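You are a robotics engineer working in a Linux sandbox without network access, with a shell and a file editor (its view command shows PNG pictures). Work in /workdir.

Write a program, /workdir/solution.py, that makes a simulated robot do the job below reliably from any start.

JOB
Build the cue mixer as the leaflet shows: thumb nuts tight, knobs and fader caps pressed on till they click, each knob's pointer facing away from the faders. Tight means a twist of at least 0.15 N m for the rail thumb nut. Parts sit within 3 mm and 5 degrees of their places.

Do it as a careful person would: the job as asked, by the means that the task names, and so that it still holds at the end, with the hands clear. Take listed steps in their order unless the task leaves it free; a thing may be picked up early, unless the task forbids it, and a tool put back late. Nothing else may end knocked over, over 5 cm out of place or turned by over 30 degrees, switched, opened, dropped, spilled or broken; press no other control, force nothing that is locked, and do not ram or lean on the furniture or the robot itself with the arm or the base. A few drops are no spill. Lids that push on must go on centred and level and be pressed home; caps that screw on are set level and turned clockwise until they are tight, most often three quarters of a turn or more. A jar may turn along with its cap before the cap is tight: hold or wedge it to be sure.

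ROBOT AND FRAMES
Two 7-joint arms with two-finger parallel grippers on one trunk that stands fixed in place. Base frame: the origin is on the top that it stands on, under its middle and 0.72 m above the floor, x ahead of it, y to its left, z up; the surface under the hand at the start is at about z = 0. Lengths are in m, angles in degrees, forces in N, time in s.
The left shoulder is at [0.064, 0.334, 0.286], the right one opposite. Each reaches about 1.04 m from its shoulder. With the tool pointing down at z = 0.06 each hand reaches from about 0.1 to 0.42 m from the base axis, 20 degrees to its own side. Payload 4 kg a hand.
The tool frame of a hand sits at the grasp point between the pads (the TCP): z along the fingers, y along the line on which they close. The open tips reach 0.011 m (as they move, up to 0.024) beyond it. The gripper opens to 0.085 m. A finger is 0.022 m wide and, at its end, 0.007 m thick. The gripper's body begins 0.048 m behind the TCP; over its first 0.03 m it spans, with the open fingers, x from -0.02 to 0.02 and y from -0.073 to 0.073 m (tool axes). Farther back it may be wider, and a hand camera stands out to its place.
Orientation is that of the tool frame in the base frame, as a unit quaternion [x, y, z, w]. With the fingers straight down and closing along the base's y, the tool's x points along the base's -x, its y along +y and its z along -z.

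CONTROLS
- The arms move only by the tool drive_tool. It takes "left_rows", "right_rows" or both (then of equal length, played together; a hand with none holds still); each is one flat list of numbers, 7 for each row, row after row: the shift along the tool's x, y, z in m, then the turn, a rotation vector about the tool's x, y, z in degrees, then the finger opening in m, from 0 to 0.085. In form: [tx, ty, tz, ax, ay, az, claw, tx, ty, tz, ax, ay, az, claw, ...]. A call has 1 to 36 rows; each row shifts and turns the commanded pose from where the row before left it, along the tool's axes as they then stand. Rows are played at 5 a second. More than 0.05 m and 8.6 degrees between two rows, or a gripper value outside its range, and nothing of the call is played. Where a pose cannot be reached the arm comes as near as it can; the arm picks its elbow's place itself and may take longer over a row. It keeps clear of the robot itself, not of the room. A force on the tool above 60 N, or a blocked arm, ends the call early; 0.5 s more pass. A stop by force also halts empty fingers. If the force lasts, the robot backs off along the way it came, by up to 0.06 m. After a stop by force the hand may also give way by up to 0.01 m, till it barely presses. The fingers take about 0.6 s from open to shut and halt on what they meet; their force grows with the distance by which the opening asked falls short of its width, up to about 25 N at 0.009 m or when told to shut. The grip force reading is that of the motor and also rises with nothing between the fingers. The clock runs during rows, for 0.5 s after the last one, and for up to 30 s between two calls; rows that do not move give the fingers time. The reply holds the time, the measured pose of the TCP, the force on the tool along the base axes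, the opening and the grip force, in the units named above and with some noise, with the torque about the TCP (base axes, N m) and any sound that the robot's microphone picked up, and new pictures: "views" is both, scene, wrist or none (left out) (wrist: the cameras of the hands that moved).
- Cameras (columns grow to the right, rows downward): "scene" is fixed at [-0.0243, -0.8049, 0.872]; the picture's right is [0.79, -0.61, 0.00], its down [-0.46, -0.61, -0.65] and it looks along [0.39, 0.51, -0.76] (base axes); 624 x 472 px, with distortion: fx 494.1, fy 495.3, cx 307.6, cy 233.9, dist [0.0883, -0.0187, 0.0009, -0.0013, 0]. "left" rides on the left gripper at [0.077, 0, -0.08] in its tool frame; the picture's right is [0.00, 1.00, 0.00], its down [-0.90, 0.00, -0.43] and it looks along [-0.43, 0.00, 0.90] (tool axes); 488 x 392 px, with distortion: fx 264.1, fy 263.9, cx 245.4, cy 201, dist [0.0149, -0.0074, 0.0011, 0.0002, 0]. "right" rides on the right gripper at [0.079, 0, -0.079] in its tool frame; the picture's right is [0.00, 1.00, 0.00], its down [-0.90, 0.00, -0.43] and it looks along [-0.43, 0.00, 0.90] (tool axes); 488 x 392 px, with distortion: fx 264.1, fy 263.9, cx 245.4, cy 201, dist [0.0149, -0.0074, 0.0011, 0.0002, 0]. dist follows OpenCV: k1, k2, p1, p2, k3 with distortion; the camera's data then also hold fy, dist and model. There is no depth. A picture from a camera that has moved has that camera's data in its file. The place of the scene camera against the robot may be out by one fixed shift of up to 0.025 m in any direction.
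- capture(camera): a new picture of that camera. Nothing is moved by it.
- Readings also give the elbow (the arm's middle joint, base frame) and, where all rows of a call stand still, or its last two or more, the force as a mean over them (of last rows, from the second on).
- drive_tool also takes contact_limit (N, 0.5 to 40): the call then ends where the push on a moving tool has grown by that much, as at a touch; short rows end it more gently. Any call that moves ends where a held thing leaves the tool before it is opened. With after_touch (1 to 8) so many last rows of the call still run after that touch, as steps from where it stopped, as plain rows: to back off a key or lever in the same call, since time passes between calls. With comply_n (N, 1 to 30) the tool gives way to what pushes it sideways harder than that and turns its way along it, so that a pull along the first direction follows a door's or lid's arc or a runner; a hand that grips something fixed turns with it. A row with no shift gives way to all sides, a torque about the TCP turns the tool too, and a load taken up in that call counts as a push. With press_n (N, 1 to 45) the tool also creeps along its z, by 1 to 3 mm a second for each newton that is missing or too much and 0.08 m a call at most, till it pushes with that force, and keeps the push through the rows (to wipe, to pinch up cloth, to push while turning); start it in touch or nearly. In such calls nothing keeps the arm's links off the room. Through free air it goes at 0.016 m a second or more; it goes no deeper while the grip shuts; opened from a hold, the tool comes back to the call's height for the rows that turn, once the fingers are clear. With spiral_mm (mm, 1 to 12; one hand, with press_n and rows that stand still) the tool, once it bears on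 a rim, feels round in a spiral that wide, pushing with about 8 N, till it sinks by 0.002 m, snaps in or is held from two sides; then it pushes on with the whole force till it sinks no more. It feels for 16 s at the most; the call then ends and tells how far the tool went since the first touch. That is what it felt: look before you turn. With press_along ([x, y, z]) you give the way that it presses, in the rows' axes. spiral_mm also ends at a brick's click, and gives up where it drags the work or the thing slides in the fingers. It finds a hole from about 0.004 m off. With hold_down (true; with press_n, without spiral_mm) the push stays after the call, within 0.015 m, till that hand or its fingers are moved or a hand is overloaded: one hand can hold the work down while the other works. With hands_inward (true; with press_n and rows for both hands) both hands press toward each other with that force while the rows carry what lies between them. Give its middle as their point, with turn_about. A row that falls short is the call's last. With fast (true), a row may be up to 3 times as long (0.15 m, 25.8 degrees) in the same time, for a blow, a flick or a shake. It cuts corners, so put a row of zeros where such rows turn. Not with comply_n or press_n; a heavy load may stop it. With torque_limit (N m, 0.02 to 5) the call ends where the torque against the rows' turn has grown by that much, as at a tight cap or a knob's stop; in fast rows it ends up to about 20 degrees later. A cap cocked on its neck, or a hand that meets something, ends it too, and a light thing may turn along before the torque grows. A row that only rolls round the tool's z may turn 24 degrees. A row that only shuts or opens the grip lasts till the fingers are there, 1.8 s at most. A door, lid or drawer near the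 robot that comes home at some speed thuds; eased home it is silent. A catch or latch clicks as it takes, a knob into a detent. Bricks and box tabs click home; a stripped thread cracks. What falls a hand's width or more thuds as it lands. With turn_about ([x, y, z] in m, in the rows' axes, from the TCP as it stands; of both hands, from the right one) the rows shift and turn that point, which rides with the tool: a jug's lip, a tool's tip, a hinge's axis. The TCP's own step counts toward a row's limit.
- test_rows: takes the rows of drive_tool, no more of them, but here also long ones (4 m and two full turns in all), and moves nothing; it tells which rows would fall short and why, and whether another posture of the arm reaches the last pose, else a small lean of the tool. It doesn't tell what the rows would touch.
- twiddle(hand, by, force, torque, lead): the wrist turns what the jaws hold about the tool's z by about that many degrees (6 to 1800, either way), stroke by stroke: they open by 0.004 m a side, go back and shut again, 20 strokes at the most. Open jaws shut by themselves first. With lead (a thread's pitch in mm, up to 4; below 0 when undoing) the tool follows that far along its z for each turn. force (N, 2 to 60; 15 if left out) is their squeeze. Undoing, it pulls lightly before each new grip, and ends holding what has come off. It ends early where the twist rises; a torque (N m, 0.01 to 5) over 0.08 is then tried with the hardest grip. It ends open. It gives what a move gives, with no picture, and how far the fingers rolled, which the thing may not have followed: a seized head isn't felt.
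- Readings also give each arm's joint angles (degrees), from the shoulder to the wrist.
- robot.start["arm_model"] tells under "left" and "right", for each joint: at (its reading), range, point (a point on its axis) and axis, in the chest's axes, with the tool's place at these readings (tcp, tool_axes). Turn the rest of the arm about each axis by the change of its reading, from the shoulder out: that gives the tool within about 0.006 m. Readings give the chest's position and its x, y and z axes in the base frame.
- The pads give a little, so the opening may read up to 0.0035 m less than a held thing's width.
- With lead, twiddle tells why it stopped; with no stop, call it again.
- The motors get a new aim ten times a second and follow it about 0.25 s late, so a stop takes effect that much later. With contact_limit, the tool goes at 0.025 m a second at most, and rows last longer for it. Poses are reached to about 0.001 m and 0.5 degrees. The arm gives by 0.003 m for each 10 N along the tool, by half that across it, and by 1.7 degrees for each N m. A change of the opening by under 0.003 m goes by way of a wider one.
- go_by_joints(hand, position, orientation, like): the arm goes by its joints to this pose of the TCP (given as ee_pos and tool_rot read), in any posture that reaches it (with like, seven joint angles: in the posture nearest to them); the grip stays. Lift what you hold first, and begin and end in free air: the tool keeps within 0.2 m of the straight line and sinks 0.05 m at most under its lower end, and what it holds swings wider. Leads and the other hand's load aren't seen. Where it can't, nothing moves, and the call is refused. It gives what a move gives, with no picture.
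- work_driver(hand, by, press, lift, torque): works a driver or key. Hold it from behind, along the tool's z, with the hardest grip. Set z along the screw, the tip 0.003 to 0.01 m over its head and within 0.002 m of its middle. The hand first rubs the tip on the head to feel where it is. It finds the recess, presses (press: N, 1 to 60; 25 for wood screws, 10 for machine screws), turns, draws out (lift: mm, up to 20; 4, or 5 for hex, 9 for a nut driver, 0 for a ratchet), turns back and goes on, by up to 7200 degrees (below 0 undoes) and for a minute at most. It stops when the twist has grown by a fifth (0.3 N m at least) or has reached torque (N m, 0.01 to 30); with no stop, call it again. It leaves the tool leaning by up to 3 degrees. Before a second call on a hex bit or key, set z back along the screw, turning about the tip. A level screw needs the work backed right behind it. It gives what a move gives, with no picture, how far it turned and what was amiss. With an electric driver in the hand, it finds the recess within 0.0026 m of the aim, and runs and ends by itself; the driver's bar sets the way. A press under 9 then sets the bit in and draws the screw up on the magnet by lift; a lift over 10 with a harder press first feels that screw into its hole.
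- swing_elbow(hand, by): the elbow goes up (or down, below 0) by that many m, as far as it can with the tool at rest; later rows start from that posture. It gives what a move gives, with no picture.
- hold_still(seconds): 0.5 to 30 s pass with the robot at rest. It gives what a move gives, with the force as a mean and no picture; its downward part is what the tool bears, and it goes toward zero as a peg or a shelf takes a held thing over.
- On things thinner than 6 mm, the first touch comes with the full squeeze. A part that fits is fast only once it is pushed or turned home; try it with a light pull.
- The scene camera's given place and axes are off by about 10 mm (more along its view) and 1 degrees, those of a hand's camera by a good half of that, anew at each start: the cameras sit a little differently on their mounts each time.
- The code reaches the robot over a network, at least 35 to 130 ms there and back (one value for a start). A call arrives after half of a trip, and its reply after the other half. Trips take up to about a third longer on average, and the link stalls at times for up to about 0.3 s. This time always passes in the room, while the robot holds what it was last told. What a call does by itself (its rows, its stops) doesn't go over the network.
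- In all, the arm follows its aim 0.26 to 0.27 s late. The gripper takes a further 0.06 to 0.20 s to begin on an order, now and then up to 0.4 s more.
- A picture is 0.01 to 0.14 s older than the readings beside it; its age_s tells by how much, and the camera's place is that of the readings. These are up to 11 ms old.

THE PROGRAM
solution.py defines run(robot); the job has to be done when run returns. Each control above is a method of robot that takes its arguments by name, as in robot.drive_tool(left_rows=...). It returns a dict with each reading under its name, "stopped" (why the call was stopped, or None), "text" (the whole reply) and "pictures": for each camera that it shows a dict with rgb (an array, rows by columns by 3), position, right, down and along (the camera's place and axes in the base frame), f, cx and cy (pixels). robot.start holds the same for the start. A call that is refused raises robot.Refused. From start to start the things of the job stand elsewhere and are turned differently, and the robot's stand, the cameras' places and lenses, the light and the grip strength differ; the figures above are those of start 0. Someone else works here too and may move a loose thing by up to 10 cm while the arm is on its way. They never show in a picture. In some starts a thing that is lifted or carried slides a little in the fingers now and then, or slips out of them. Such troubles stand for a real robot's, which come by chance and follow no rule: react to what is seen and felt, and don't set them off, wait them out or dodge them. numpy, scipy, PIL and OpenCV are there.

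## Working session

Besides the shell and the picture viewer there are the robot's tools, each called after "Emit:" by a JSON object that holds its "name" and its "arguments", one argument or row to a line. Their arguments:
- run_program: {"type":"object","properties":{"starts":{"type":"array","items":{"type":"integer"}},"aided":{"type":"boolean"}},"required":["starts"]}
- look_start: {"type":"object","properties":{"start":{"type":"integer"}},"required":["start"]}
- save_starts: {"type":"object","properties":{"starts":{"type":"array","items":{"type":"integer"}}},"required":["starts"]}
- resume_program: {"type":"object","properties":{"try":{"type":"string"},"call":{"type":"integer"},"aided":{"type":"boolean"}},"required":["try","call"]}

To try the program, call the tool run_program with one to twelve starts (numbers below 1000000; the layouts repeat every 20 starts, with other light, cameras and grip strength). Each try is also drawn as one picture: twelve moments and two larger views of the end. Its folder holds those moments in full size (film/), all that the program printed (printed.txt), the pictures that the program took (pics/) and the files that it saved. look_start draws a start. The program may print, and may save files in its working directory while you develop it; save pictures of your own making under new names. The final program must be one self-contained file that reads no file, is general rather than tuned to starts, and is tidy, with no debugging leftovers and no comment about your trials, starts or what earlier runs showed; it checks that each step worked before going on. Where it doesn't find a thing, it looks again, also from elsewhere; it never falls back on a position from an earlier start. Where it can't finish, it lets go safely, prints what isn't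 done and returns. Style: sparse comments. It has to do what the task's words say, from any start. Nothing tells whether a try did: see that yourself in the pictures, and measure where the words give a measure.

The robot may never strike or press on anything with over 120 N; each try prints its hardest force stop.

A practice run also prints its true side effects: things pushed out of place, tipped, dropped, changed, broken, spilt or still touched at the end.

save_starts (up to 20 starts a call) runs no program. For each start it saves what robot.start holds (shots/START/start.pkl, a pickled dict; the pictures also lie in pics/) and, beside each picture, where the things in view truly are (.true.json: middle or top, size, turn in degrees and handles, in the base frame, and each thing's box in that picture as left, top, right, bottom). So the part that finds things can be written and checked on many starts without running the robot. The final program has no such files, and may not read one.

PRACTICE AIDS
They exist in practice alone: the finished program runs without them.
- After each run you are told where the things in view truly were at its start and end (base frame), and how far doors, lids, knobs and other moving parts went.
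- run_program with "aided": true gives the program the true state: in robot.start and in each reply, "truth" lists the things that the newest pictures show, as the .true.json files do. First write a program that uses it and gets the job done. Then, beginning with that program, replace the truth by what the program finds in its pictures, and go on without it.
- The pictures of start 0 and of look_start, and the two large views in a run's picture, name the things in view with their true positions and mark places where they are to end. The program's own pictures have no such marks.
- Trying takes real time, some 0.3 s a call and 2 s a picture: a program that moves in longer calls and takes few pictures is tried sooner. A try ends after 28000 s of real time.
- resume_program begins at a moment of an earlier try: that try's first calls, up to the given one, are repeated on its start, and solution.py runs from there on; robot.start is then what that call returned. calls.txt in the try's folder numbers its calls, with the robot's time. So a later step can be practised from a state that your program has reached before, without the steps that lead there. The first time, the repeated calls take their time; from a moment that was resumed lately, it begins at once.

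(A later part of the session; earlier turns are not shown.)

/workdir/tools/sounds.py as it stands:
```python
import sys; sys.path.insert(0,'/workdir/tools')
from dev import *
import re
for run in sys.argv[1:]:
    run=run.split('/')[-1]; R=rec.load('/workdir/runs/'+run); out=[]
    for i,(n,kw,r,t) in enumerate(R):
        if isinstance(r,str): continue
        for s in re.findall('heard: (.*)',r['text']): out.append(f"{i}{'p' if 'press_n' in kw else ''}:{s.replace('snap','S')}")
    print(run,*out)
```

Emit:
{"name": "run_program", "arguments": {
  "starts": [80,81,83,84,85,86,89,94,96,97,98,99],
  "aided": true
}}

```text
start 80: the program ran to its end; ended at 2189 s after 800 calls; force stops 0; side effects: none; picture: runs/038_start80/film.png
truly, at the start (base frame, m): mixer frame middle [0.533, -0.091, 0.03], turned -79.0 degrees; vocal strip middle [0.248, -0.058, 0.022], turned 1.0 degrees; drum strip middle [0.319, 0.159, 0.031], turned -91.0 degrees; master strip middle [0.37, 0.244, 0.031], turned -90.0 degrees; clamp rail middle [0.434, -0.405, 0.021], turned -90.0 degrees; clamp rail middle [0.474, -0.405, 0.021], turned -90.0 degrees; rail thumb nut middle [0.205, -0.522, 0.008], turned -59.0 degrees; rail thumb nut middle [0.242, -0.594, 0.008], turned -49.0 degrees; rail thumb nut middle [0.359, -0.432, 0.017], turned 103.0 degrees; rail thumb nut middle [0.193, -0.462, 0.008], turned -55.0 degrees; vocal knob middle [0.52, -0.277, 0.009], turned -90.0 degrees; guitar knob middle [0.319, -0.12, 0.009], turned 49.0 degrees; drum knob middle [0.159, -0.361, 0.009], turned -49.0 degrees; vocal knob middle [0.322, -0.302, 0.018], turned -25.0 degrees; guitar knob middle [0.143, -0.263, 0.009], turned -107.0 degrees; drum knob middle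 [0.289, -0.343, 0.018], turned 60.0 degrees
truly, at the end (base frame, m): mixer frame middle [0.533, -0.09, 0.03], turned -79.0 degrees; vocal strip middle [0.521, -0.025, 0.034], turned -79.0 degrees; guitar strip middle [0.529, -0.068, 0.034], turned -79.0 degrees; drum strip middle [0.538, -0.112, 0.034], turned -79.0 degrees; master strip middle [0.545, -0.155, 0.034], turned -79.0 degrees; clamp rail middle [0.453, -0.106, 0.045], turned -79.0 degrees; clamp rail middle [0.614, -0.076, 0.045], turned -79.0 degrees; rail thumb nut middle [0.472, -0.208, 0.057], turned 6.0 degrees; rail thumb nut middle [0.633, -0.177, 0.057], turned 14.0 degrees; rail thumb nut middle [0.594, 0.027, 0.057], turned 139.0 degrees; rail thumb nut middle [0.433, -0.004, 0.057], turned 15.0 degrees; vocal knob middle [0.577, -0.014, 0.052], turned -80.0 degrees; guitar knob middle [0.551, -0.064, 0.052], turned -80.0 degrees; drum knob middle [0.594, -0.102, 0.052], turned -79.0 degrees; vocal knob middle [0.543, -0.021, 0.052], turned -79.0 degrees; guitar knob middle [0.585, -0.058, 0.052], turned -79.0 degrees
The mixer is built.
real 2699 cpu 52 MB 230

start 81: the program ran to its end; ended at 1723 s after 695 calls; force stops 0; side effects: none; picture: runs/038_start81/film.png
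truly, at the start (base frame, m): mixer frame middle [0.352, -0.207, 0.03], turned -42.0 degrees; vocal strip middle [0.208, 0.032, 0.031], turned -45.0 degrees; guitar strip middle [0.04, 0.176, 0.027], turned -114.0 degrees; drum strip middle [0.256, -0.016, 0.031], turned -45.0 degrees; master strip middle [0.16, 0.081, 0.031], turned -45.0 degrees; clamp rail middle [0.664, -0.333, 0.021], turned -45.0 degrees; clamp rail middle [0.692, -0.305, 0.021], turned -45.0 degrees; rail thumb nut middle [0.497, -0.547, 0.008], turned 19.0 degrees; rail thumb nut middle [0.527, -0.468, 0.011], turned 128.0 degrees; rail thumb nut middle [0.454, -0.477, 0.008], turned 5.0 degrees; rail thumb nut middle [0.565, -0.411, 0.017], turned -77.0 degrees; vocal knob middle [0.565, -0.204, 0.009], turned -111.0 degrees; guitar knob middle [0.521, -0.397, 0.018], turned -133.0 degrees; drum knob middle [0.515, -0.282, 0.009], turned -144.0 degrees; vocal knob middle [0.539, -0.118, 0.009], turned 37.0 degrees; guitar knob middle [0.562, -0.566, 0.009], turned 81.0 degrees
truly, at the end (base frame, m): mixer frame middle [0.352, -0.207, 0.03], turned -42.0 degrees; vocal strip middle [0.302, -0.162, 0.034], turned -42.0 degrees; guitar strip middle [0.335, -0.192, 0.034], turned -42.0 degrees; drum strip middle [0.368, -0.221, 0.034], turned -42.0 degrees; master strip middle [0.401, -0.251, 0.034], turned -42.0 degrees; clamp rail middle [0.407, -0.146, 0.045], turned -42.0 degrees; clamp rail middle [0.296, -0.268, 0.045], turned -42.0 degrees; rail thumb nut middle [0.374, -0.337, 0.057], turned 19.0 degrees; rail thumb nut middle [0.22, -0.198, 0.057], turned -103.0 degrees; rail thumb nut middle [0.484, -0.216, 0.057], turned 26.0 degrees; rail thumb nut middle [0.329, -0.076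, 0.057], turned -59.0 degrees; vocal knob middle [0.341, -0.12, 0.052], turned -43.0 degrees; guitar knob middle [0.35, -0.176, 0.052], turned -42.0 degrees; drum knob middle [0.383, -0.205, 0.052], turned -42.0 degrees; vocal knob middle [0.317, -0.146, 0.052], turned -43.0 degrees; guitar knob middle [0.373, -0.15, 0.052], turned -43.0 degrees
The mixer is built.
real 2132 cpu 47 MB 238

start 83: the program ran to its end; ended at 2407 s after 991 calls; force stops 0; side effects: none; picture: runs/038_start83/film.png
truly, at the start (base frame, m): mixer frame middle [0.212, -0.022, 0.03], turned -5.0 degrees; vocal strip middle [0.37, 0.276, 0.031], turned -90.0 degrees; guitar strip middle [0.324, 0.474, 0.028], turned -123.0 degrees; drum strip middle [0.37, 0.208, 0.031], turned -90.0 degrees; master strip middle [0.37, 0.344, 0.031], turned -90.0 degrees; clamp rail middle [0.434, -0.305, 0.021], turned -90.0 degrees; clamp rail middle [0.474, -0.305, 0.021], turned -90.0 degrees; rail thumb nut middle [0.256, -0.51, 0.008], turned 52.0 degrees; rail thumb nut middle [0.257, -0.443, 0.01], turned -170.0 degrees; rail thumb nut middle [0.53, 0.028, 0.008], turned -5.0 degrees; rail thumb nut middle [0.208, -0.317, 0.008], turned 5.0 degrees; vocal knob middle [0.32, -0.179, 0.018], turned 35.0 degrees; guitar knob middle [0.279, -0.384, 0.018], turned 102.0 degrees; drum knob middle [0.552, 0.082, 0.009], turned -147.0 degrees; vocal knob middle [0.469, 0.008, 0.009], turned 170.0 degrees; guitar knob middle [0.596, -0.027, 0.009], turned -46.0 degrees
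truly, at the end (base frame, m): mixer frame middle [0.211, -0.022, 0.03], turned -6.0 degrees; vocal strip middle [0.145, -0.016, 0.034], turned -6.0 degrees; guitar strip middle [0.19, -0.02, 0.034], turned -6.0 degrees; drum strip middle [0.233, -0.024, 0.034], turned -6.0 degrees; master strip middle [0.277, -0.03, 0.034], turned -7.0 degrees; clamp rail middle [0.219, 0.059, 0.045], turned -6.0 degrees; clamp rail middle [0.202, -0.104, 0.045], turned -6.0 degrees; rail thumb nut middle [0.306, -0.115, 0.057], turned 110.0 degrees; rail thumb nut middle [0.099, -0.092, 0.057], turned 139.0 degrees; rail thumb nut middle [0.324, 0.048, 0.057], turned -37.0 degrees; rail thumb nut middle [0.117, 0.071, 0.057], turned -9.0 degrees; vocal knob middle [0.148, 0.006, 0.052], turned -6.0 degrees; guitar knob middle [0.196, 0.037, 0.052], turned -5.0 degrees; drum knob middle [0.24, 0.032, 0.052], turned -6.0 degrees; vocal knob middle [0.152, 0.041, 0.052], turned -5.0 degrees; guitar knob middle [0.192, 0.002, 0.052], turned -4.0 degrees
The mixer is built.
real 3072 cpu 60 MB 231

start 84: the program ran to its end; ended at 2121 s after 845 calls; force stops 0; side effects: none; picture: runs/038_start84/film.png
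truly, at the start (base frame, m): mixer frame middle [0.31, 0.312, 0.03], turned -87.0 degrees; vocal strip middle [0.351, 0.609, 0.031], turned -79.0 degrees; guitar strip middle [0.428, 0.755, 0.031], turned 70.0 degrees; drum strip middle [0.329, 0.529, 0.031], turned 92.0 degrees; master strip middle [0.544, 0.5, 0.022], turned -32.0 degrees; clamp rail middle [0.434, -0.005, 0.021], turned -90.0 degrees; clamp rail middle [0.474, -0.005, 0.021], turned -90.0 degrees; rail thumb nut middle [0.388, 0.143, 0.008], turned 130.0 degrees; rail thumb nut middle [0.339, -0.192, 0.008], turned 70.0 degrees; rail thumb nut middle [0.256, 0.142, 0.011], turned 4.0 degrees; vocal knob middle [0.452, 0.214, 0.009], turned -85.0 degrees; guitar knob middle [0.273, -0.101, 0.018], turned -76.0 degrees; drum knob middle [0.346, -0.06, 0.018], turned -153.0 degrees; vocal knob middle [0.246, -0.162, 0.009], turned -35.0 degrees; guitar knob middle [0.61, 0.24, 0.009], turned 174.0 degrees; drum knob middle [0.529, 0.303, 0.009], turned -170.0 degrees
truly, at the end (base frame, m): mixer frame middle [0.31, 0.312, 0.03], turned -87.0 degrees; vocal strip middle [0.306, 0.378, 0.034], turned -87.0 degrees; guitar strip middle [0.309, 0.334, 0.034], turned -87.0 degrees; drum strip middle [0.311, 0.29, 0.034], turned -87.0 degrees; master strip middle [0.314, 0.246, 0.034], turned -86.0 degrees; clamp rail middle [0.392, 0.316, 0.045], turned -87.0 degrees; clamp rail middle [0.228, 0.308, 0.045], turned -87.0 degrees; rail thumb nut middle [0.386, 0.42, 0.057], turned 164.0 degrees; rail thumb nut middle [0.222, 0.411, 0.057], turned 11.0 degrees; rail thumb nut middle [0.397, 0.213, 0.057], turned -122.0 degrees; rail thumb nut middle [0.234, 0.203, 0.057], turned -52.0 degrees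; vocal knob middle [0.363, 0.381, 0.052], turned -87.0 degrees; guitar knob middle [0.331, 0.335, 0.052], turned -87.0 degrees; drum knob middle [0.333, 0.291, 0.052], turned -89.0 degrees; vocal knob middle [0.328, 0.379, 0.052], turned -87.0 degrees; guitar knob middle [0.366, 0.337, 0.052], turned -86.0 degrees
The mixer is built.
real 2796 cpu 62 MB 238

start 85: the program ran to its end; ended at 2267 s after 897 calls; force stops 0; side effects: none; picture: runs/038_start85/film.png
truly, at the start (base frame, m): mixer frame middle [0.243, 0.317, 0.03], turned 79.0 degrees; vocal strip middle [0.252, 0.633, 0.029], turned -73.0 degrees; guitar strip middle [0.371, 0.794, 0.027], turned 7.0 degrees; drum strip middle [0.37, 0.508, 0.031], turned -90.0 degrees; master strip middle [0.469, 0.65, 0.031], turned -80.0 degrees; clamp rail middle [0.434, -0.005, 0.021], turned -90.0 degrees; clamp rail middle [0.474, -0.005, 0.021], turned -90.0 degrees; rail thumb nut middle [0.427, 0.183, 0.008], turned 95.0 degrees; rail thumb nut middle [0.289, -0.091, 0.017], turned -175.0 degrees; rail thumb nut middle [0.313, -0.222, 0.008], turned 60.0 degrees; rail thumb nut middle [0.21, 0.126, 0.008], turned -113.0 degrees; vocal knob middle [0.541, 0.183, 0.009], turned -126.0 degrees; guitar knob middle [0.527, 0.287, 0.009], turned -142.0 degrees; drum knob middle [0.45, 0.432, 0.009], turned -74.0 degrees; vocal knob middle [0.499, 0.19, 0.009], turned 111.0 degrees; guitar knob middle [0.196, -0.028, 0.009], turned 81.0 degrees
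truly, at the end (base frame, m): mixer frame middle [0.288, 0.317, 0.03], turned 79.0 degrees; vocal strip middle [0.275, 0.252, 0.034], turned 79.0 degrees; guitar strip middle [0.283, 0.296, 0.034], turned 79.0 degrees; drum strip middle [0.292, 0.339, 0.034], turned 79.0 degrees; master strip middle [0.301, 0.382, 0.034], turned 79.0 degrees; clamp rail middle [0.207, 0.333, 0.045], turned -101.0 degrees; clamp rail middle [0.369, 0.301, 0.045], turned -101.0 degrees; rail thumb nut middle [0.188, 0.23, 0.057], turned 112.0 degrees; rail thumb nut middle [0.227, 0.435, 0.057], turned 116.0 degrees; rail thumb nut middle [0.388, 0.404, 0.057], turned 111.0 degrees; rail thumb nut middle [0.349, 0.2, 0.057], turned -141.0 degrees; vocal knob middle [0.219, 0.263, 0.052], turned 79.0 degrees; guitar knob middle [0.262, 0.3, 0.052], turned 79.0 degrees; drum knob middle [0.236, 0.35, 0.052], turned 80.0 degrees; vocal knob middle [0.254, 0.257, 0.052], turned 79.0 degrees; guitar knob middle [0.227, 0.307, 0.052], turned 77.0 degrees
The mixer is built.
real 2932 cpu 49 MB 231

start 86: the program ran to its end; ended at 1919 s after 761 calls; force stops 0; side effects: none; picture: runs/038_start86/film.png
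truly, at the start (base frame, m): mixer frame middle [0.43, 0.33, 0.03], turned 178.0 degrees; vocal strip middle [0.37, 0.576, 0.031], turned -90.0 degrees; guitar strip middle [0.257, 0.785, 0.022], turned 164.0 degrees; drum strip middle [0.37, 0.508, 0.031], turned -90.0 degrees; master strip middle [0.37, 0.644, 0.031], turned -90.0 degrees; clamp rail middle [0.434, -0.005, 0.021], turned -90.0 degrees; clamp rail middle [0.474, -0.005, 0.021], turned -90.0 degrees; rail thumb nut middle [0.557, 0.174, 0.008], turned -6.0 degrees; rail thumb nut middle [0.595, 0.27, 0.008], turned -170.0 degrees; rail thumb nut middle [0.312, 0.195, 0.008], turned -177.0 degrees; rail thumb nut middle [0.41, -0.196, 0.008], turned -9.0 degrees; vocal knob middle [0.158, 0.061, 0.009], turned 57.0 degrees; guitar knob middle [0.147, 0.228, 0.009], turned 63.0 degrees; drum knob middle [0.427, 0.175, 0.009], turned 10.0 degrees; vocal knob middle [0.276, -0.041, 0.018], turned 142.0 degrees; guitar knob middle [0.237, 0.134, 0.009], turned 146.0 degrees
truly, at the end (base frame, m): mixer frame middle [0.43, 0.33, 0.03], turned 178.0 degrees; vocal strip middle [0.496, 0.327, 0.034], turned 178.0 degrees; guitar strip middle [0.452, 0.329, 0.034], turned 178.0 degrees; drum strip middle [0.408, 0.331, 0.034], turned 178.0 degrees; master strip middle [0.365, 0.333, 0.034], turned 178.0 degrees; clamp rail middle [0.427, 0.248, 0.045], turned -2.0 degrees; clamp rail middle [0.434, 0.412, 0.045], turned -2.0 degrees; rail thumb nut middle [0.531, 0.244, 0.057], turned -25.0 degrees; rail thumb nut middle [0.537, 0.408, 0.057], turned -160.0 degrees; rail thumb nut middle [0.323, 0.252, 0.057], turned 153.0 degrees; rail thumb nut middle [0.329, 0.416, 0.057], turned 35.0 degrees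; vocal knob middle [0.494, 0.27, 0.052], turned 179.0 degrees; guitar knob middle [0.45, 0.272, 0.052], turned 180.0 degrees; drum knob middle [0.406, 0.274, 0.052], turned 178.0 degrees; vocal knob middle [0.495, 0.305, 0.052], turned 177.0 degrees; guitar knob middle [0.451, 0.307, 0.052], turned 179.0 degrees
The mixer is built.
real 2519 cpu 48 MB 229

start 89: the program ran to its end; ended at 1991 s after 728 calls; force stops 0; side effects: none; picture: runs/038_start89/film.png
truly, at the start (base frame, m): mixer frame middle [0.418, -0.285, 0.03], turned 177.0 degrees; vocal strip middle [0.281, -0.03, 0.031], turned 68.0 degrees; guitar strip middle [0.562, -0.07, 0.022], turned 26.0 degrees; drum strip middle [0.304, -0.142, 0.026], turned 89.0 degrees; master strip middle [0.388, 0.234, 0.022], turned -78.0 degrees; clamp rail middle [0.434, -0.605, 0.021], turned -90.0 degrees; clamp rail middle [0.474, -0.605, 0.021], turned -90.0 degrees; rail thumb nut middle [0.131, -0.42, 0.008], turned 98.0 degrees; rail thumb nut middle [0.197, -0.421, 0.008], turned 60.0 degrees; rail thumb nut middle [0.327, -0.446, 0.008], turned -107.0 degrees; rail thumb nut middle [0.208, -0.672, 0.008], turned -113.0 degrees; vocal knob middle [0.288, -0.601, 0.018], turned 133.0 degrees; guitar knob middle [0.3, -0.654, 0.018], turned 5.0 degrees; drum knob middle [0.256, -0.842, 0.009], turned -143.0 degrees; vocal knob middle [0.353, -0.772, 0.009], turned -12.0 degrees; guitar knob middle [0.518, -0.466, 0.009], turned 38.0 degrees
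truly, at the end (base frame, m): mixer frame middle [0.418, -0.285, 0.03], turned 177.0 degrees; vocal strip middle [0.483, -0.288, 0.034], turned 177.0 degrees; guitar strip middle [0.44, -0.286, 0.034], turned 177.0 degrees; drum strip middle [0.396, -0.284, 0.034], turned 177.0 degrees; master strip middle [0.352, -0.282, 0.034], turned 177.0 degrees; clamp rail middle [0.414, -0.367, 0.045], turned -3.0 degrees; clamp rail middle [0.422, -0.203, 0.045], turned -3.0 degrees; rail thumb nut middle [0.31, -0.362, 0.057], turned 130.0 degrees; rail thumb nut middle [0.517, -0.372, 0.057], turned 80.0 degrees; rail thumb nut middle [0.525, -0.208, 0.057], turned -84.0 degrees; rail thumb nut middle [0.318, -0.198, 0.057], turned -50.0 degrees; vocal knob middle [0.482, -0.31, 0.052], turned 175.0 degrees; guitar knob middle [0.439, -0.308, 0.052], turned 178.0 degrees; drum knob middle [0.395, -0.306, 0.052], turned 178.0 degrees; vocal knob middle [0.481, -0.345, 0.052], turned 177.0 degrees; guitar knob middle [0.437, -0.343, 0.052], turned 177.0 degrees
The mixer is built.
real 2404 cpu 44 MB 239

start 94: the program ran to its end; ended at 1917 s after 764 calls; force stops 0; side effects: none; picture: runs/038_start94/film.png
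truly, at the start (base frame, m): mixer frame middle [0.316, -0.262, 0.03], turned 67.0 degrees; vocal strip middle [0.211, 0.028, 0.031], turned -42.0 degrees; guitar strip middle [0.048, 0.161, 0.027], turned -77.0 degrees; drum strip middle [0.391, 0.037, 0.028], turned 90.0 degrees; master strip middle [0.147, 0.066, 0.031], turned 139.0 degrees; clamp rail middle [0.664, -0.333, 0.021], turned -45.0 degrees; clamp rail middle [0.692, -0.305, 0.021], turned -45.0 degrees; rail thumb nut middle [0.508, -0.408, 0.017], turned -11.0 degrees; rail thumb nut middle [0.455, -0.485, 0.008], turned 168.0 degrees; rail thumb nut middle [0.416, -0.429, 0.008], turned -58.0 degrees; rail thumb nut middle [0.672, -0.626, 0.008], turned 18.0 degrees; vocal knob middle [0.586, -0.078, 0.009], turned 0.0 degrees; guitar knob middle [0.703, -0.492, 0.009], turned -44.0 degrees; drum knob middle [0.763, -0.474, 0.009], turned 55.0 degrees; vocal knob middle [0.618, -0.61, 0.009], turned -26.0 degrees; guitar knob middle [0.519, -0.049, 0.009], turned -88.0 degrees
truly, at the end (base frame, m): mixer frame middle [0.343, -0.257, 0.03], turned 67.0 degrees; vocal strip middle [0.318, -0.318, 0.034], turned 67.0 degrees; guitar strip middle [0.335, -0.277, 0.034], turned 67.0 degrees; drum strip middle [0.352, -0.237, 0.034], turned 67.0 degrees; master strip middle [0.369, -0.197, 0.034], turned 67.0 degrees; clamp rail middle [0.268, -0.225, 0.045], turned 67.0 degrees; clamp rail middle [0.418, -0.29, 0.045], turned -113.0 degrees; rail thumb nut middle [0.378, -0.385, 0.057], turned -32.0 degrees; rail thumb nut middle [0.227, -0.321, 0.057], turned 165.0 degrees; rail thumb nut middle [0.309, -0.129, 0.057], turned -14.0 degrees; rail thumb nut middle [0.46, -0.194, 0.057],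 turned 41.0 degrees; vocal knob middle [0.265, -0.296, 0.052], turned 67.0 degrees; guitar knob middle [0.315, -0.269, 0.052], turned 67.0 degrees; drum knob middle [0.332, -0.229, 0.052], turned 67.0 degrees; vocal knob middle [0.297, -0.309, 0.052], turned 67.0 degrees; guitar knob middle [0.283, -0.255, 0.052], turned 66.0 degrees
The mixer is built.
real 2328 cpu 45 MB 235

start 96: the program ran to its end; ended at 3276 s after 1113 calls; force stops 0; side effects: none; picture: runs/038_start96/film.png
truly, at the start (base frame, m): mixer frame middle [0.268, -0.239, 0.03], turned -86.0 degrees; vocal strip middle [0.508, -0.236, 0.022], turned -45.0 degrees; guitar strip middle [0.327, 0.231, 0.028], turned -46.0 degrees; drum strip middle [0.382, -0.049, 0.031], turned 88.0 degrees; master strip middle [0.182, 0.025, 0.021], turned 177.0 degrees; clamp rail middle [0.384, -0.555, 0.021], turned -90.0 degrees; clamp rail middle [0.424, -0.555, 0.021], turned -90.0 degrees; rail thumb nut middle [0.315, -0.58, 0.017], turned -142.0 degrees; rail thumb nut middle [0.391, -0.725, 0.008], turned -82.0 degrees; rail thumb nut middle [0.116, -0.481, 0.008], turned -147.0 degrees; rail thumb nut middle [0.139, -0.424, 0.008], turned -49.0 degrees; vocal knob middle [0.261, -0.805, 0.009], turned -165.0 degrees; guitar knob middle [0.459, -0.398, 0.009], turned 172.0 degrees; drum knob middle [0.218, -0.517, 0.018], turned 144.0 degrees; vocal knob middle [0.263, -0.538, 0.018], turned -20.0 degrees; guitar knob middle [0.28, -0.643, 0.018], turned -15.0 degrees
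truly, at the end (base frame, m): mixer frame middle [0.294, -0.237, 0.03], turned -87.0 degrees; vocal strip middle [0.291, -0.171, 0.034], turned -87.0 degrees; guitar strip middle [0.293, -0.215, 0.034], turned -86.0 degrees; drum strip middle [0.296, -0.259, 0.034], turned -87.0 degrees; master strip middle [0.299, -0.303, 0.034], turned -87.0 degrees; clamp rail middle [0.376, -0.232, 0.045], turned -87.0 degrees; clamp rail middle [0.212, -0.243, 0.045], turned -87.0 degrees; rail thumb nut middle [0.382, -0.336, 0.057], turned -122.0 degrees; rail thumb nut middle [0.218, -0.346, 0.057], turned -55.0 degrees; rail thumb nut middle [0.37, -0.129, 0.057], turned 1.0 degrees; rail thumb nut middle [0.206, -0.138, 0.057], turned -7.0 degrees; vocal knob middle [0.347, -0.168, 0.052], turned -87.0 degrees; guitar knob middle [0.35, -0.211, 0.052], turned -86.0 degrees; drum knob middle [0.353, -0.256, 0.052], turned -86.0 degrees; vocal knob middle [0.313, -0.17, 0.052], turned -87.0 degrees; guitar knob middle [0.315, -0.214, 0.052], turned -88.0 degrees
The mixer is built.
real 4095 cpu 211 MB 232

start 97: the program ran to its end; ended at 1987 s after 820 calls; force stops 0; side effects: none; picture: runs/038_start97/film.png
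truly, at the start (base frame, m): mixer frame middle [0.577, 0.312, 0.03], turned -89.0 degrees; vocal strip middle [0.37, 0.587, 0.031], turned -89.0 degrees; guitar strip middle [0.263, 0.703, 0.031], turned 91.0 degrees; drum strip middle [0.372, 0.519, 0.031], turned -89.0 degrees; master strip middle [0.252, 0.422, 0.022], turned -103.0 degrees; clamp rail middle [0.434, -0.005, 0.021], turned -90.0 degrees; clamp rail middle [0.474, -0.005, 0.021], turned -90.0 degrees; rail thumb nut middle [0.349, -0.112, 0.017], turned 74.0 degrees; rail thumb nut middle [0.278, -0.25, 0.008], turned -53.0 degrees; rail thumb nut middle [0.541, 0.146, 0.008], turned 146.0 degrees; vocal knob middle [0.361, 0.143, 0.009], turned -82.0 degrees; drum knob middle [0.294, -0.131, 0.018], turned 90.0 degrees; vocal knob middle [0.395, 0.184, 0.009], turned -137.0 degrees; guitar knob middle [0.281, 0.248, 0.009], turned 60.0 degrees; drum knob middle [0.186, -0.228, 0.009], turned -42.0 degrees; vocal fader cap middle [0.329, -0.228, 0.007], turned -111.0 degrees
truly, at the end (base frame, m): mixer frame middle [0.576, 0.312, 0.03], turned -89.0 degrees; vocal strip middle [0.575, 0.378, 0.034], turned -89.0 degrees; guitar strip middle [0.576, 0.334, 0.034], turned -89.0 degrees; drum strip middle [0.577, 0.29, 0.034], turned -89.0 degrees; master strip middle [0.577, 0.246, 0.034], turned -89.0 degrees; clamp rail middle [0.495, 0.311, 0.045], turned -89.0 degrees; clamp rail middle [0.658, 0.314, 0.045], turned -89.0 degrees; rail thumb nut middle [0.66, 0.21, 0.057], turned 118.0 degrees; rail thumb nut middle [0.492, 0.414, 0.057], turned 8.0 degrees; rail thumb nut middle [0.496, 0.206, 0.057], turned -14.0 degrees; rail thumb nut middle [0.656, 0.418, 0.057], turned 166.0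 degrees; vocal knob middle [0.597, 0.379, 0.052], turned -88.0 degrees; guitar knob middle [0.598, 0.334, 0.052], turned -89.0 degrees; drum knob middle [0.599, 0.29, 0.052], turned -88.0 degrees; vocal knob middle [0.632, 0.38, 0.052], turned -88.0 degrees; guitar knob middle [0.633, 0.335, 0.052], turned -89.0 degrees
The mixer is built.
real 2572 cpu 59 MB 232

start 98: the program ran to its end; ended at 1957 s after 807 calls; force stops 0; side effects: none; picture: runs/038_start98/film.png
truly, at the start (base frame, m): mixer frame middle [0.46, 0.342, 0.03], turned -4.0 degrees; vocal strip middle [0.393, 0.723, 0.031], turned 82.0 degrees; guitar strip middle [0.23, 0.833, 0.022], turned 102.0 degrees; drum strip middle [0.248, 0.41, 0.022], turned -160.0 degrees; master strip middle [0.483, 0.583, 0.029], turned -44.0 degrees; clamp rail middle [0.434, -0.005, 0.021], turned -90.0 degrees; clamp rail middle [0.474, -0.005, 0.021], turned -90.0 degrees; rail thumb nut middle [0.453, 0.197, 0.008], turned -89.0 degrees; rail thumb nut middle [0.465, -0.175, 0.008], turned 18.0 degrees; rail thumb nut middle [0.288, 0.219, 0.008], turned -177.0 degrees; rail thumb nut middle [0.383, -0.192, 0.008], turned -124.0 degrees; vocal knob middle [0.209, 0.146, 0.009], turned -45.0 degrees; guitar knob middle [0.281, -0.092, 0.018], turned 12.0 degrees; drum knob middle [0.471, 0.136, 0.009], turned 61.0 degrees; guitar knob middle [0.225, -0.038, 0.009], turned -97.0 degrees; drum knob middle [0.165, 0.274, 0.009], turned -106.0 degrees
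truly, at the end (base frame, m): mixer frame middle [0.46, 0.342, 0.03], turned -4.0 degrees; vocal strip middle [0.395, 0.347, 0.034], turned -4.0 degrees; guitar strip middle [0.438, 0.344, 0.034], turned -4.0 degrees; drum strip middle [0.483, 0.341, 0.034], turned -4.0 degrees; master strip middle [0.526, 0.338, 0.034], turned -4.0 degrees; clamp rail middle [0.456, 0.26, 0.045], turned -4.0 degrees; clamp rail middle [0.465, 0.424, 0.045], turned -4.0 degrees; rail thumb nut middle [0.362, 0.43, 0.057], turned -63.0 degrees; rail thumb nut middle [0.559, 0.253, 0.057], turned 59.0 degrees; rail thumb nut middle [0.351, 0.267, 0.057], turned 152.0 degrees; rail thumb nut middle [0.569, 0.417, 0.057], turned -79.0 degrees; vocal knob middle [0.399, 0.403, 0.052], turned -4.0 degrees; guitar knob middle [0.44, 0.366, 0.052], turned -4.0 degrees; drum knob middle [0.486, 0.398, 0.052], turned -2.0 degrees; vocal knob middle [0.396, 0.368, 0.052], turned -4.0 degrees; guitar knob middle [0.442, 0.401, 0.052], turned -3.0 degrees
The mixer is built.
real 2383 cpu 47 MB 240

start 99: the program ran to its end; ended at 2323 s after 872 calls; force stops 0; side effects: none; picture: runs/038_start99/film.png
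truly, at the start (base frame, m): mixer frame middle [0.217, -0.135, 0.03], turned 179.0 degrees; vocal strip middle [0.533, -0.069, 0.022], turned 86.0 degrees; guitar strip middle [0.445, 0.401, 0.022], turned -79.0 degrees; drum strip middle [0.26, 0.157, 0.03], turned -90.0 degrees; master strip middle [0.37, 0.244, 0.031], turned -90.0 degrees; clamp rail middle [0.434, -0.405, 0.021], turned -90.0 degrees; clamp rail middle [0.474, -0.405, 0.021], turned -90.0 degrees; rail thumb nut middle [0.184, -0.557, 0.008], turned 114.0 degrees; rail thumb nut middle [0.459, -0.57, 0.008], turned -95.0 degrees; rail thumb nut middle [0.341, -0.586, 0.008], turned 3.0 degrees; rail thumb nut middle [0.24, -0.468, 0.009], turned 35.0 degrees; vocal knob middle [0.134, -0.37, 0.009], turned 149.0 degrees; guitar knob middle [0.222, -0.308, 0.009], turned -87.0 degrees; drum knob middle [0.406, -0.169, 0.009], turned 84.0 degrees; vocal knob middle [0.197, -0.419, 0.009], turned -93.0 degrees; guitar knob middle [0.287, -0.426, 0.018], turned -93.0 degrees
truly, at the end (base frame, m): mixer frame middle [0.241, -0.118, 0.03], turned 179.0 degrees; vocal strip middle [0.307, -0.118, 0.034], turned 179.0 degrees; guitar strip middle [0.262, -0.118, 0.034], turned 179.0 degrees; drum strip middle [0.219, -0.117, 0.034], turned 179.0 degrees; master strip middle [0.175, -0.117, 0.034], turned 179.0 degrees; clamp rail middle [0.239, -0.199, 0.045], turned -1.0 degrees; clamp rail middle [0.242, -0.035, 0.045], turned -1.0 degrees; rail thumb nut middle [0.345, -0.037, 0.057], turned -160.0 degrees; rail thumb nut middle [0.137, -0.035, 0.057], turned -137.0 degrees; rail thumb nut middle [0.136, -0.199, 0.057], turned 94.0 degrees; rail thumb nut middle [0.344, -0.201, 0.057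], turned 110.0 degrees; vocal knob middle [0.307, -0.14, 0.052], turned 179.0 degrees; guitar knob middle [0.262, -0.175, 0.052], turned 180.0 degrees; drum knob middle [0.219, -0.139, 0.052], turned 180.0 degrees; vocal knob middle [0.306, -0.175, 0.052], turned 179.0 degrees; guitar knob middle [0.262, -0.14, 0.052], turned 179.0 degrees
The mixer is built.
real 2795 cpu 52 MB 240
```

```bash
cd /workdir; cat tools/brief.sh; bash tools/brief.sh runs/038* 2>&1 | cut -c1-220 | head -120
```

```text
for r in "$@"; do echo "${r##*start}: $(grep -h 'Trying again\|DOUBT\|STUCK\|Traceback' $r/log.txt | sed 's/Trying again: //; s/ the / /g; s/thumb //; s/fader //; s/slipped out/slip/' | cut -c1-75 | head -12 | tr '\n' ' ')"; done
80: 
81: 
83: [299] grip missed part [543] knob slip 
84: [72] strip slip 
85: 
86: [466] knob slip 
89: [125] grip missed part 
94: [124] fingers did not get down to part 
96: [179] fingers did not get down to part [192] fingers did not get down to part [205] fingers did not get down to part [218] fingers did not get down to part [231] fingers did not get down to part [244] fingers did not
97: [147] grip missed part [234] DOUBT 3 steel rail at (0, 82) 0.3 [ 0.29 -0.14  0.34] 0.2 [240] DOUBT 3.5 steel rail at (0, 82) 0.26 [ 0.23 -0.47 -1.78] 0.9 
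98: 
99: 
```

```bash
cd /workdir && python3 tools/nuts.py runs/038* 2>&1 | cut -c1-220 | head -70; python3 tools/sounds.py runs/038* | cut -c1-250 | head -40
```

```text
80 211 r lean1 g[15, 28] F4 116s 252 252 252 70! F0! F1! F79(0.07) F79(0.00) F14! n=15
80 291 r lean15 g[16, 28] F5 184s 252 73! F0! F1! F79(0.00) F79(-0.02) F28 F79(0.10) F15! n=17
80 358 r lean0 g[17, 27] F5 115s 252 252 252 68! F1! F1! F79(0.04) F79(0.13) F4! n=15
80 419 r lean8 g[16, 28] F4 176s 252 252 252 43! F2! F2! F79(0.08) F79(0.07) F2! n=15
81 200 r lean0 g[17, 33] F7 103s 252 252 252 252 71! F1! F0! F39(0.08) F1! n=14
81 275 l lean0 g[13, 32] F5 110s 252 252 252 253 F60! F2! F1! F39(0.18) F0! n=14
81 332 r lean0 g[15, 33] F4 100s 252 252 252 252 71! F1! F0! F39(0.11) F22! n=14
81 390 r lean0 g[15, 33] F7 101s 252 252 253 253 65! F1! F1! F39(0.23) F1! n=14
83 219 l lean0 g[24, 41] F5 111s 168 168 168 168 116! F0! F1! F39(0.28) F1! n=18
83 339 l lean1 g[23, 41] F6 102s 222 222 222 222 92! F1! F1! F39(0.29) F1! n=15
83 398 l lean0 g[24, 41] F6 101s 252 252 252 252 F32! F2! F1! F39(0.21) F0! n=14
83 455 r lean0 g[23, 41] F5 98s 252 252 252 252 51! F1! F1! F39(0.28) F1! n=14
84 219 l lean0 g[21, 43] F5 104s 222 222 222 222 F74! F1! F1! F38(0.28) F1! n=15
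84 281 r lean15 g[21, 43] F5 249s 66 66 66 66 56! F1! F1! F38(0.18) F1! n=37
84 408 r lean0 g[21, 43] F4 113s 252 252 252 252 F27! F1! F3! F38(0.15) F1! n=14
84 497 r lean0 g[20, 42] F5 106s 252 252 252 252 F31! F2! F2! F38(0.21) F2! n=14
85 226 r lean0 g[14, 26] F4 122s 144 144 144 71! F1! F0! F79(0.02) F79(0.05) F7! n=21
85 305 r lean0 g[13, 26] F5 114s 252 252 252 F50! F3! F2! F79(0.09) F79(0.07) F6! n=15
85 376 r lean22 g[14, 26] F5 306s 54 54 54 39! F1! F0! F54(0.18) F54(0.17) F27! n=49
85 545 l lean0 g[13, 26] F7 103s 252 252 252 61! F0! F0! F79(0.05) F79(0.15) F4! n=15
86 199 l lean0 g[17, 35] F6 107s 252 253 252 252 F63! F2! F2! F39(0.12) F0! n=14
86 256 l lean0 g[16, 35] F5 100s 252 252 252 252 72! F0! F1! F38(0.18) F1! n=14
86 333 r lean1 g[17, 34] F4 113s 253 252 252 252 65! F1! F0! F39(0.16) F2! n=14
86 398 l lean0 g[17, 35] F6 102s 252 252 252 252 68! F1! F1! F39(0.14) F12! n=14
89 247 r lean21 g[22, 40] F6 166s 252 252 252 252 76! F0! F1! F39(0.17) F1! n=14
89 304 r lean0 g[22, 40] F4 100s 252 252 252 252 59! F0! F1! F38(0.16) F2! n=14
89 360 r lean30 g[24, 39] F9 178s 210 210 210 210 0! F0! F0! F39(0.02) F1! n=16
89 423 r lean0 g[20, 40] F5 99s 253 252 252 253 F56! F1! F1! F38(0.21) F11! n=14
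94 254 r lean22 g[11, 19] F5 230s 120 120! F5! F2! F79(0.08) F79(0.08) F29 F79(0.04) F14! n=26
94 347 r lean0 g[11, 20] F6 106s 252 252 253 62! F1! F0! F79(0.01) F79(0.10) F28! n=15
94 407 r lean0 g[12, 20] F6 104s 252 252 252 71! F1! F0! F79(0.10) F79(0.16) F10! n=15
94 467 r lean0 g[12, 20] F5 108s 253 252 252 69! F0! F1! F79(0.07) F79(0.07) F10! n=15
96 468 r lean24 g[21, 33] F13 184s 252 252 252 252 1! F0! F0! F38(0.17) F0! n=15
96 538 r lean30 g[19, 33] F8 202s 174 174 174 174 27! F1! F0! F38(0.25) F1! n=19
96 610 r lean0 g[19, 33] F6 97s 252 252 252 253 67! F1! F1! F38(0.28) F12! n=14
96 683 r lean22 g[20, 32] F8 207s 108 108 108 108 94! F4! F0! F39(0.13) F2! n=25
97 285 l lean0 g[10, 22] F4 108s 222 222 222 92! F1! F2! F79(0.11) F79(0.10) F8! n=16
97 350 l lean0 g[11, 22] F4 99s 252 252 252 69! F1! F1! F79(0.07) F79(0.11) F9! n=15
97 412 l lean0 g[11, 22] F4 108s 252 252 252 73! F0! F1! F79(0.05) F79(0.07) F15! n=15
97 475 r lean0 g[10, 22] F5 122s 252 252 252 F40! F2! F1! F79(0.09) F79(0.07) F6! n=15
98 217 l lean0 g[15, 26] F5 102s 246 246 246 104! F0! F1! F79(0.14) F79(0.16) F3! n=15
98 278 r lean0 g[16, 25] F4 114s 252 252 252 56! F1! F1! F79(0.11) F79(0.08) F1! n=15
98 356 l lean0 g[15, 26] F5 105s 253 252 252 63! F0! F1! F79(0.11) F79(0.06) F2! n=15
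98 419 l lean0 g[15, 26] F6 107s 252 252 252 65! F2! F1! F79(-0.01) F79(0.14) F9! n=15
99 264 r lean0 g[22, 32] F7 99s 252 252 253 252 71! F8! F1! F39(0.14) F1! n=14
99 338 r lean0 g[19, 32] F4 99s 252 252 252 252 64! F1! F1! F39(0.30) F8! n=14
99 394 r lean30 g[20, 32] F7 212s 114 115 114 114 85! F0! F0! F39(0.19) F1! n=24
99 484 r lean0 g[21, 32] F6 108s 198 198 198 199 196! F1! F1! F38(0.31) F4! n=16
038_start80 487:S 531:S 581:S 614:S 637:S 662:S 701p:S 733p:S 771p:S 791p:S
038_start81 456:S 482:S 502:S 529:S 551:S 571:S 608p:S 643p:S 663p:S 686p:S
038_start83 524:S 573:S 603:S 630:S 832p:S 862:S 888p:S 908p:S 962p:S 982p:S
038_start84 566:S 597:S 617:S 650:S 671:S 699:S 745p:S 767p:S 798p:S 836p:S
038_start85 632p:S 667:S 694:S 726:S 748:S 783:S 821p:S 842p:S 863p:S 883p:S
038_start86 466:thud 493:S 524:S 550:S 581:S 601:S 621:S 663p:S 701p:S 725p:S 747p:S
038_start89 485:S 517:S 549p:S 584:S 605:S 626:S 652p:S 676p:S 698p:S 719p:S
038_start94 543:S 572:S 601:S 627:S 647:S 668:S 694p:S 715p:S 735p:S 755p:S
038_start96 794p:S 820:S 848:S 880:S 906:S 926:S 993p:S 1026p:S 1048p:S 1103p:S
038_start97 544:S 591p:S 621:S 654:S 674:S 696:S 724p:S 760p:S 791p:S 811p:S
038_start98 497:S 561:S 581:S 607:S 629p:S 657:S 701p:S 740p:S 775p:S 798p:S
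038_start99 559:S 628:S 662:S 720p:S 743:S 768:S 796p:S 816p:S 837p:S 860p:S
```

```bash
cd /workdir && grep -v "^\[[0-9]*\]   !" runs/038_start96/log.txt | sed -n 20,110p | cut -c1-140
```

```text
[148] pick left lean 0 open 12 to [ 296. -259.   34.]
[155] hold False [-0. -0.  0.] 0.0 0
[163] mixer [ 294.67 -237.08] -86.25
[169] push True calls 2 h 0.9
[171] DONE yellow strip at (22, 0) 454.5 real 602
[177] inspect grey True strip [183.  25.  21.] 82
[177] pick left lean 108 open 12 to [332.  28.  31.]
[179] Trying again: the fingers did not get down to the part
[179] free_hand
[187] inspect grey True strip [184.  25.  20.] 82
[187] pick right lean 102 open 12 to [332.  28.  31.]
[192] Trying again: the fingers did not get down to the part
[192] free_hand
[203] inspect grey True strip [189.  25.  20.] 82
[203] pick left lean 108 open 12 to [332.  28.  31.]
[205] Trying again: the fingers did not get down to the part
[205] free_hand
[213] inspect grey True strip [192.  25.  21.] 83
[213] pick right lean 102 open 12 to [332.  28.  31.]
[218] Trying again: the fingers did not get down to the part
[218] free_hand
[229] inspect grey True strip [194.  24.  21.] 82
[229] pick left lean 108 open 12 to [332.  28.  31.]
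[231] Trying again: the fingers did not get down to the part
[231] free_hand
[239] inspect grey True strip [195.  24.  21.] 82
[239] pick right lean 102 open 12 to [332.  28.  31.]
[244] Trying again: the fingers did not get down to the part
[244] free_hand
[255] inspect grey True strip [197.  24.  21.] 82
[255] pick left lean 108 open 12 to [332.  28.  31.]
[257] Trying again: the fingers did not get down to the part
[257] free_hand
[265] inspect grey True strip [197.  24.  21.] 82
[265] pick right lean 102 open 12 to [332.  28.  31.]
[270] Trying again: the fingers did not get down to the part
[270] free_hand
[281] inspect grey True strip [197.  24.  20.] 82
[281] pick left lean 108 open 12 to [332.  28.  31.]
[283] Trying again: the fingers did not get down to the part
[283] free_hand
[291] inspect grey True strip [199.  24.  21.] 82
[291] pick right lean 102 open 12 to [332.  28.  31.]
[296] Trying again: the fingers did not get down to the part
[296] free_hand
[307] inspect grey True strip [199.  24.  20.] 82
[307] pick left lean 108 open 12 to [332.  28.  31.]
[309] Trying again: the fingers did not get down to the part
[309] free_hand
[317] inspect grey True strip [202.  23.  21.] 82
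[317] pick right lean 102 open 12 to [332.  28.  31.]
[322] Trying again: the fingers did not get down to the part
[322] free_hand
[333] inspect grey True strip [203.  23.  21.] 82
[333] pick left lean 114 open 12 to [332.  28.  31.]
[335] Trying again: the fingers did not get down to the part
[335] free_hand
[343] inspect grey True strip [203.  23.  21.] 82
[343] pick left lean 84 open 12 to [332.  28.  31.]
[347] set_down
[358] inspect grey True strip [335.  29.  30.] 82
[358] pick right lean 48 open 12 to [332.  28.  31.]
[365] set_down
[377] inspect grey True strip [331.  28.  31.] 0
[377] pick left lean 0 open 12 to [ 299. -303.   34.]
[389] push True calls 2 h 1.1
[391] DONE grey strip at (66, 0) 1293.1 real 1502
[399] mixer [ 294.73 -237.15] -86.32
[407] inspect steel True rail [ 384. -555.   21.] 0
[407] pick right lean 0 open 12 to [ 377. -232.   45.]
[414] hold True [-0.  -0.2 -2.8] 0.1 1
[416] push True calls 2 h -0.9
[418] DONE steel rail at (0, 82) 1369.5 real 1573
[425] inspect steel True rail [ 424. -555.   21.] 0
[425] pick right lean 22 open 12 to [ 213. -242.   45.]
[435] push True calls 2 h 1.4
[437] DONE steel rail at (0, -82) 1408.7 real 1608
[448] mixer [ 294.83 -237.1 ] -86.3
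[456] inspect brass True thumb nut [ 117. -481.    8.] 0
[456] pick right lean 22 open 12 to [ 370. -128.   58.]
[468] push True calls 4 h 6.3
[468] screw_down
[509] tight True
[511] DONE brass thumb nut at (-104, 82) 1699.6 real 1970
[517] inspect brass True thumb nut [ 139. -424.    8.] 0
[517] pick right lean 30 open 12 to [ 206. -139.   58.]
[525] hold False [ 0.  0. -0.] -0.0 0
[533] mixer [ 294.91 -236.94] -86.35
[536] hold False [ 0.  0. -0.] 0.0 0
[538] push True calls 2 h 6.3
[538] screw_down
```

```bash
cd /workdir && sed -n 1,145p src/d_plan.py
```

```text
# ---------------------------------------------------------------- planning

CARRY_HEIGHT = 78.0
LOOK_OPENING = 20.0
CAMERA = pose((78, 0, -79.5), pitch=-25.5) @ pose(yaw=90)


class Move:
    """One pick and place. grip is the tool's pose in the part's frame, target the part's pose at the end."""

    def __init__(self, hand, grip, width, opening, target, release, cost):
        self.hand, self.grip, self.width, self.opening = hand, grip, width, opening
        self.target, self.release, self.cost, self.square = target, release, cost, True


def grips(kind, up_now, up_after, leans):
    """Tool poses in the part's frame that keep the fingertips off the ground at both ends, with widths and costs."""
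    spins = azimuth(up_now) + np.arange(0, 360, 15) if kind.round else np.arange(0, 360, 90)
    spin, lean, short = grid(spins, leans, [0, 2.5, 5]).T
    across_x = (spin // 90 % 2).astype(int)
    width = np.array(kind.widths, float)[across_x]
    G = downward(kind.hold, spin, lean)
    G[:, :3, 3] += (kind.depth - short)[:, None] * G[:, :3, 2]
    floors = [(up, (kind.shape.solid @ up).min()) for up in (up_now, up_after)] + [(UP, 6.7)] * (kind is STRIP)
    for up, floor in floors:
        lowest = G[:, :3, 3] @ up - 11 * abs(G[:, :3, 0] @ up) - (width / 2 + 12) * abs(G[:, :3, 1] @ up)
        G[:, :3, 3] += np.maximum(floor + 1.9 - lowest, 0)[:, None] * up
    aside, off_centre, depth = np.einsum("ni,nij->jn", G[:, :3, 3] - kind.hold, G[:, :3, :3])
    G[:, :3, 3] -= off_centre[:, None] * G[:, :3, 1] + 24.2 * G[:, :3, 2]
    cost = 0.3 * (kind.depth - depth) + 0.05 * abs(aside) + 0.4 * across_x * (kind is STRIP)
    keep = (depth > -2.6) & (abs(aside) < 8)
    for up, floor in floors[:2]:
        headroom = (lowest_corners(gripper_boxes(30)[ONE_SIDE], up @ G[:, :3, :3]) - 2 * BULK_MARGINS).min(1)
        keep &= (G[:, :3, 3] @ up + headroom > floor + 1) & (G[:, :3, 2] @ up < -0.3)
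    return G[keep], width[keep], cost[keep]


def rough_grips(kind, T):
    """Like grips, but across a small part any way round: good enough to get it out of a tight spot."""
    X = apply(T, kind.shape.solid)
    yaw, lean, aside = grid(np.arange(0, 360, 15), [-20, 0, 20], [-7, -4, 0, 4, 7]).T
    G = downward(T[:3, 3] + aside[:, None] * heading(yaw), yaw, lean)
    G[:, 2, 3] = np.maximum(T[2, 3] - 4, X[:, 2].min() + 2.2 + 0.19 * abs(lean))
    G[:, :3, 3] -= 24.2 * G[:, :3, 2]
    width = np.ptp(X @ G[:, :3, 1].T, axis=0)
    return inv(T) @ G, width, 0.1 * abs(aside) + 0.2 * width


def above(T, rise):
    """T raised without moving along the line on which the fingers close."""
    across = T[..., :3, 1]
    return shifted(T, rise * unit(UP - across * across[..., 2:]))


def rise_to_carry(kind, T):
    return max(CARRY_HEIGHT - apply(T, kind.shape.solid)[:, 2].min(), 28.0)


def reach_cost(hand, T, rise):
    room = np.minimum(slack(hand, T), slack(hand, above(T, rise)))
    return np.where(room > 0, np.maximum(0, 1 - room / 15), np.inf)


def finger_room(obstacles, T, rise, width, gaps):
    """The first of the openings that fits at T and on the way down to it, and a cost for tightness."""
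    for gap in gaps:
        room = obstacles.clearance(T, width + gap, width)
        if room > 0.9:
            higher = min(obstacles.clearance(above(T, r), width + gap) for r in (5, rise / 2, rise))
            if higher > 0.9:
                failures = sum((turn_between(T, U @ pose(yaw=[0, 180])) < 25) @ [1, 0.5]
                               for U in obstacles.shunned if norm(T[:3, 3] - U[:3, 3]) < 50)
                return width + gap, 0.12 * (gaps[0] - gap) + 0.3 * max(0, 6.5 - higher) + 2 * failures
    return None, np.inf


def cheapest(kind, obstacles, T, options, accept=lambda target: True, patience=150):
    """The cheapest of (cost, hand, grip, width, target) that the fingers have room for."""
    best, at_pick, accepted = None, {}, {}
    for cost, hand, G, width, target in sorted(options, key=lambda option: option[0]):
        if patience <= 0 or cost > (best.cost - 0.1 if best else 1e9):
            break
        if G.tobytes() not in at_pick:
            at_pick[G.tobytes()] = finger_room(obstacles, T @ G, rise_to_carry(kind, T), width, (12, 8, 4.5))
        opening, tight = at_pick[G.tobytes()]
        if opening and accepted.get(target.tobytes(), True):
            patience -= 1
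            release, tight_after = finger_room(obstacles, target @ G, rise_to_carry(kind, target), width, (8, 4.5))
            cost += tight + tight_after
            if release and (not best or cost < best.cost):
                accepted[target.tobytes()] = bool(accept(target))
                if accepted[target.tobytes()]:
                    best = Move(hand, G, width, opening, target, release, cost)
                else:
                    patience -= 8
    return best


def plan_fitting(kind, obstacles, T, goal, hand_costs):
    """The cheapest move that brings the part to its place, or None. A lean of the tool costs extra."""
    best = None
    for lean, extra in [(0, 0), (8, 2.5), (15, 3.5), (22, 4.5), (30, 6), (38, 9)]:
        if best and best.cost < extra + 1.5:
            break
        G, width, cost = grips(kind, T[2, :3], UP, np.unique([-lean, lean]))
        if kind is KNOB:
            cost = cost + 1.5 * G[:, 1, 1] ** 2 - 0.3 * G[:, 1, 0]
        options = []
        for hand, target in itertools.product(HANDS, goal @ pose(yaw=kind.spins)) if len(G) else ():
            roll = joints(hand, target @ G)[:, 6]
            total = (cost + extra + hand_costs[hand] + reach_cost(hand, T @ G, rise_to_carry(kind, T))
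                     + reach_cost(hand, target @ G, rise_to_carry(kind, target))
                     + abs(roll - joints(hand, T @ G)[:, 6]) / 400 + abs(roll) / 600)
            if kind is NUT:
                stroke = 50 if lean < 30 else 25
                total += sum(reach_cost(hand, target @ pose(yaw=yaw) @ G, 10) for yaw in (-stroke, stroke))
            options += [(total[i], hand, G[i], width[i], target) for i in np.flatnonzero(total < (best.cost if best else np.inf))]
        move = cheapest(kind, obstacles, T, options)
        if move and not (best and best.cost < move.cost):
            best = move
    return best


def turned(T, axis, angle):
    """T turned clockwise about an upright axis."""
    return pose(axis, -np.asarray(angle, float)) @ shifted(T, -axis)


def stroke_range(hand, T, axis, obstacles, opening):
    """How far the tool can turn back and on about an upright axis."""
    ends = []
    for way in (-6, 6):
        angle = 0
        while abs(angle) < 126:
            now, then = turned(T, axis, [angle, angle + way])
            if (min(slack(hand, then), slack(hand, shifted(then, 7 * UP))) < 0 or obstacles.clearance(then, opening) < 1
                    or abs(joints(hand, then) - joints(hand, now)).max() > 20):
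                break
            angle += way
        ends.append(angle)
    return ends
```

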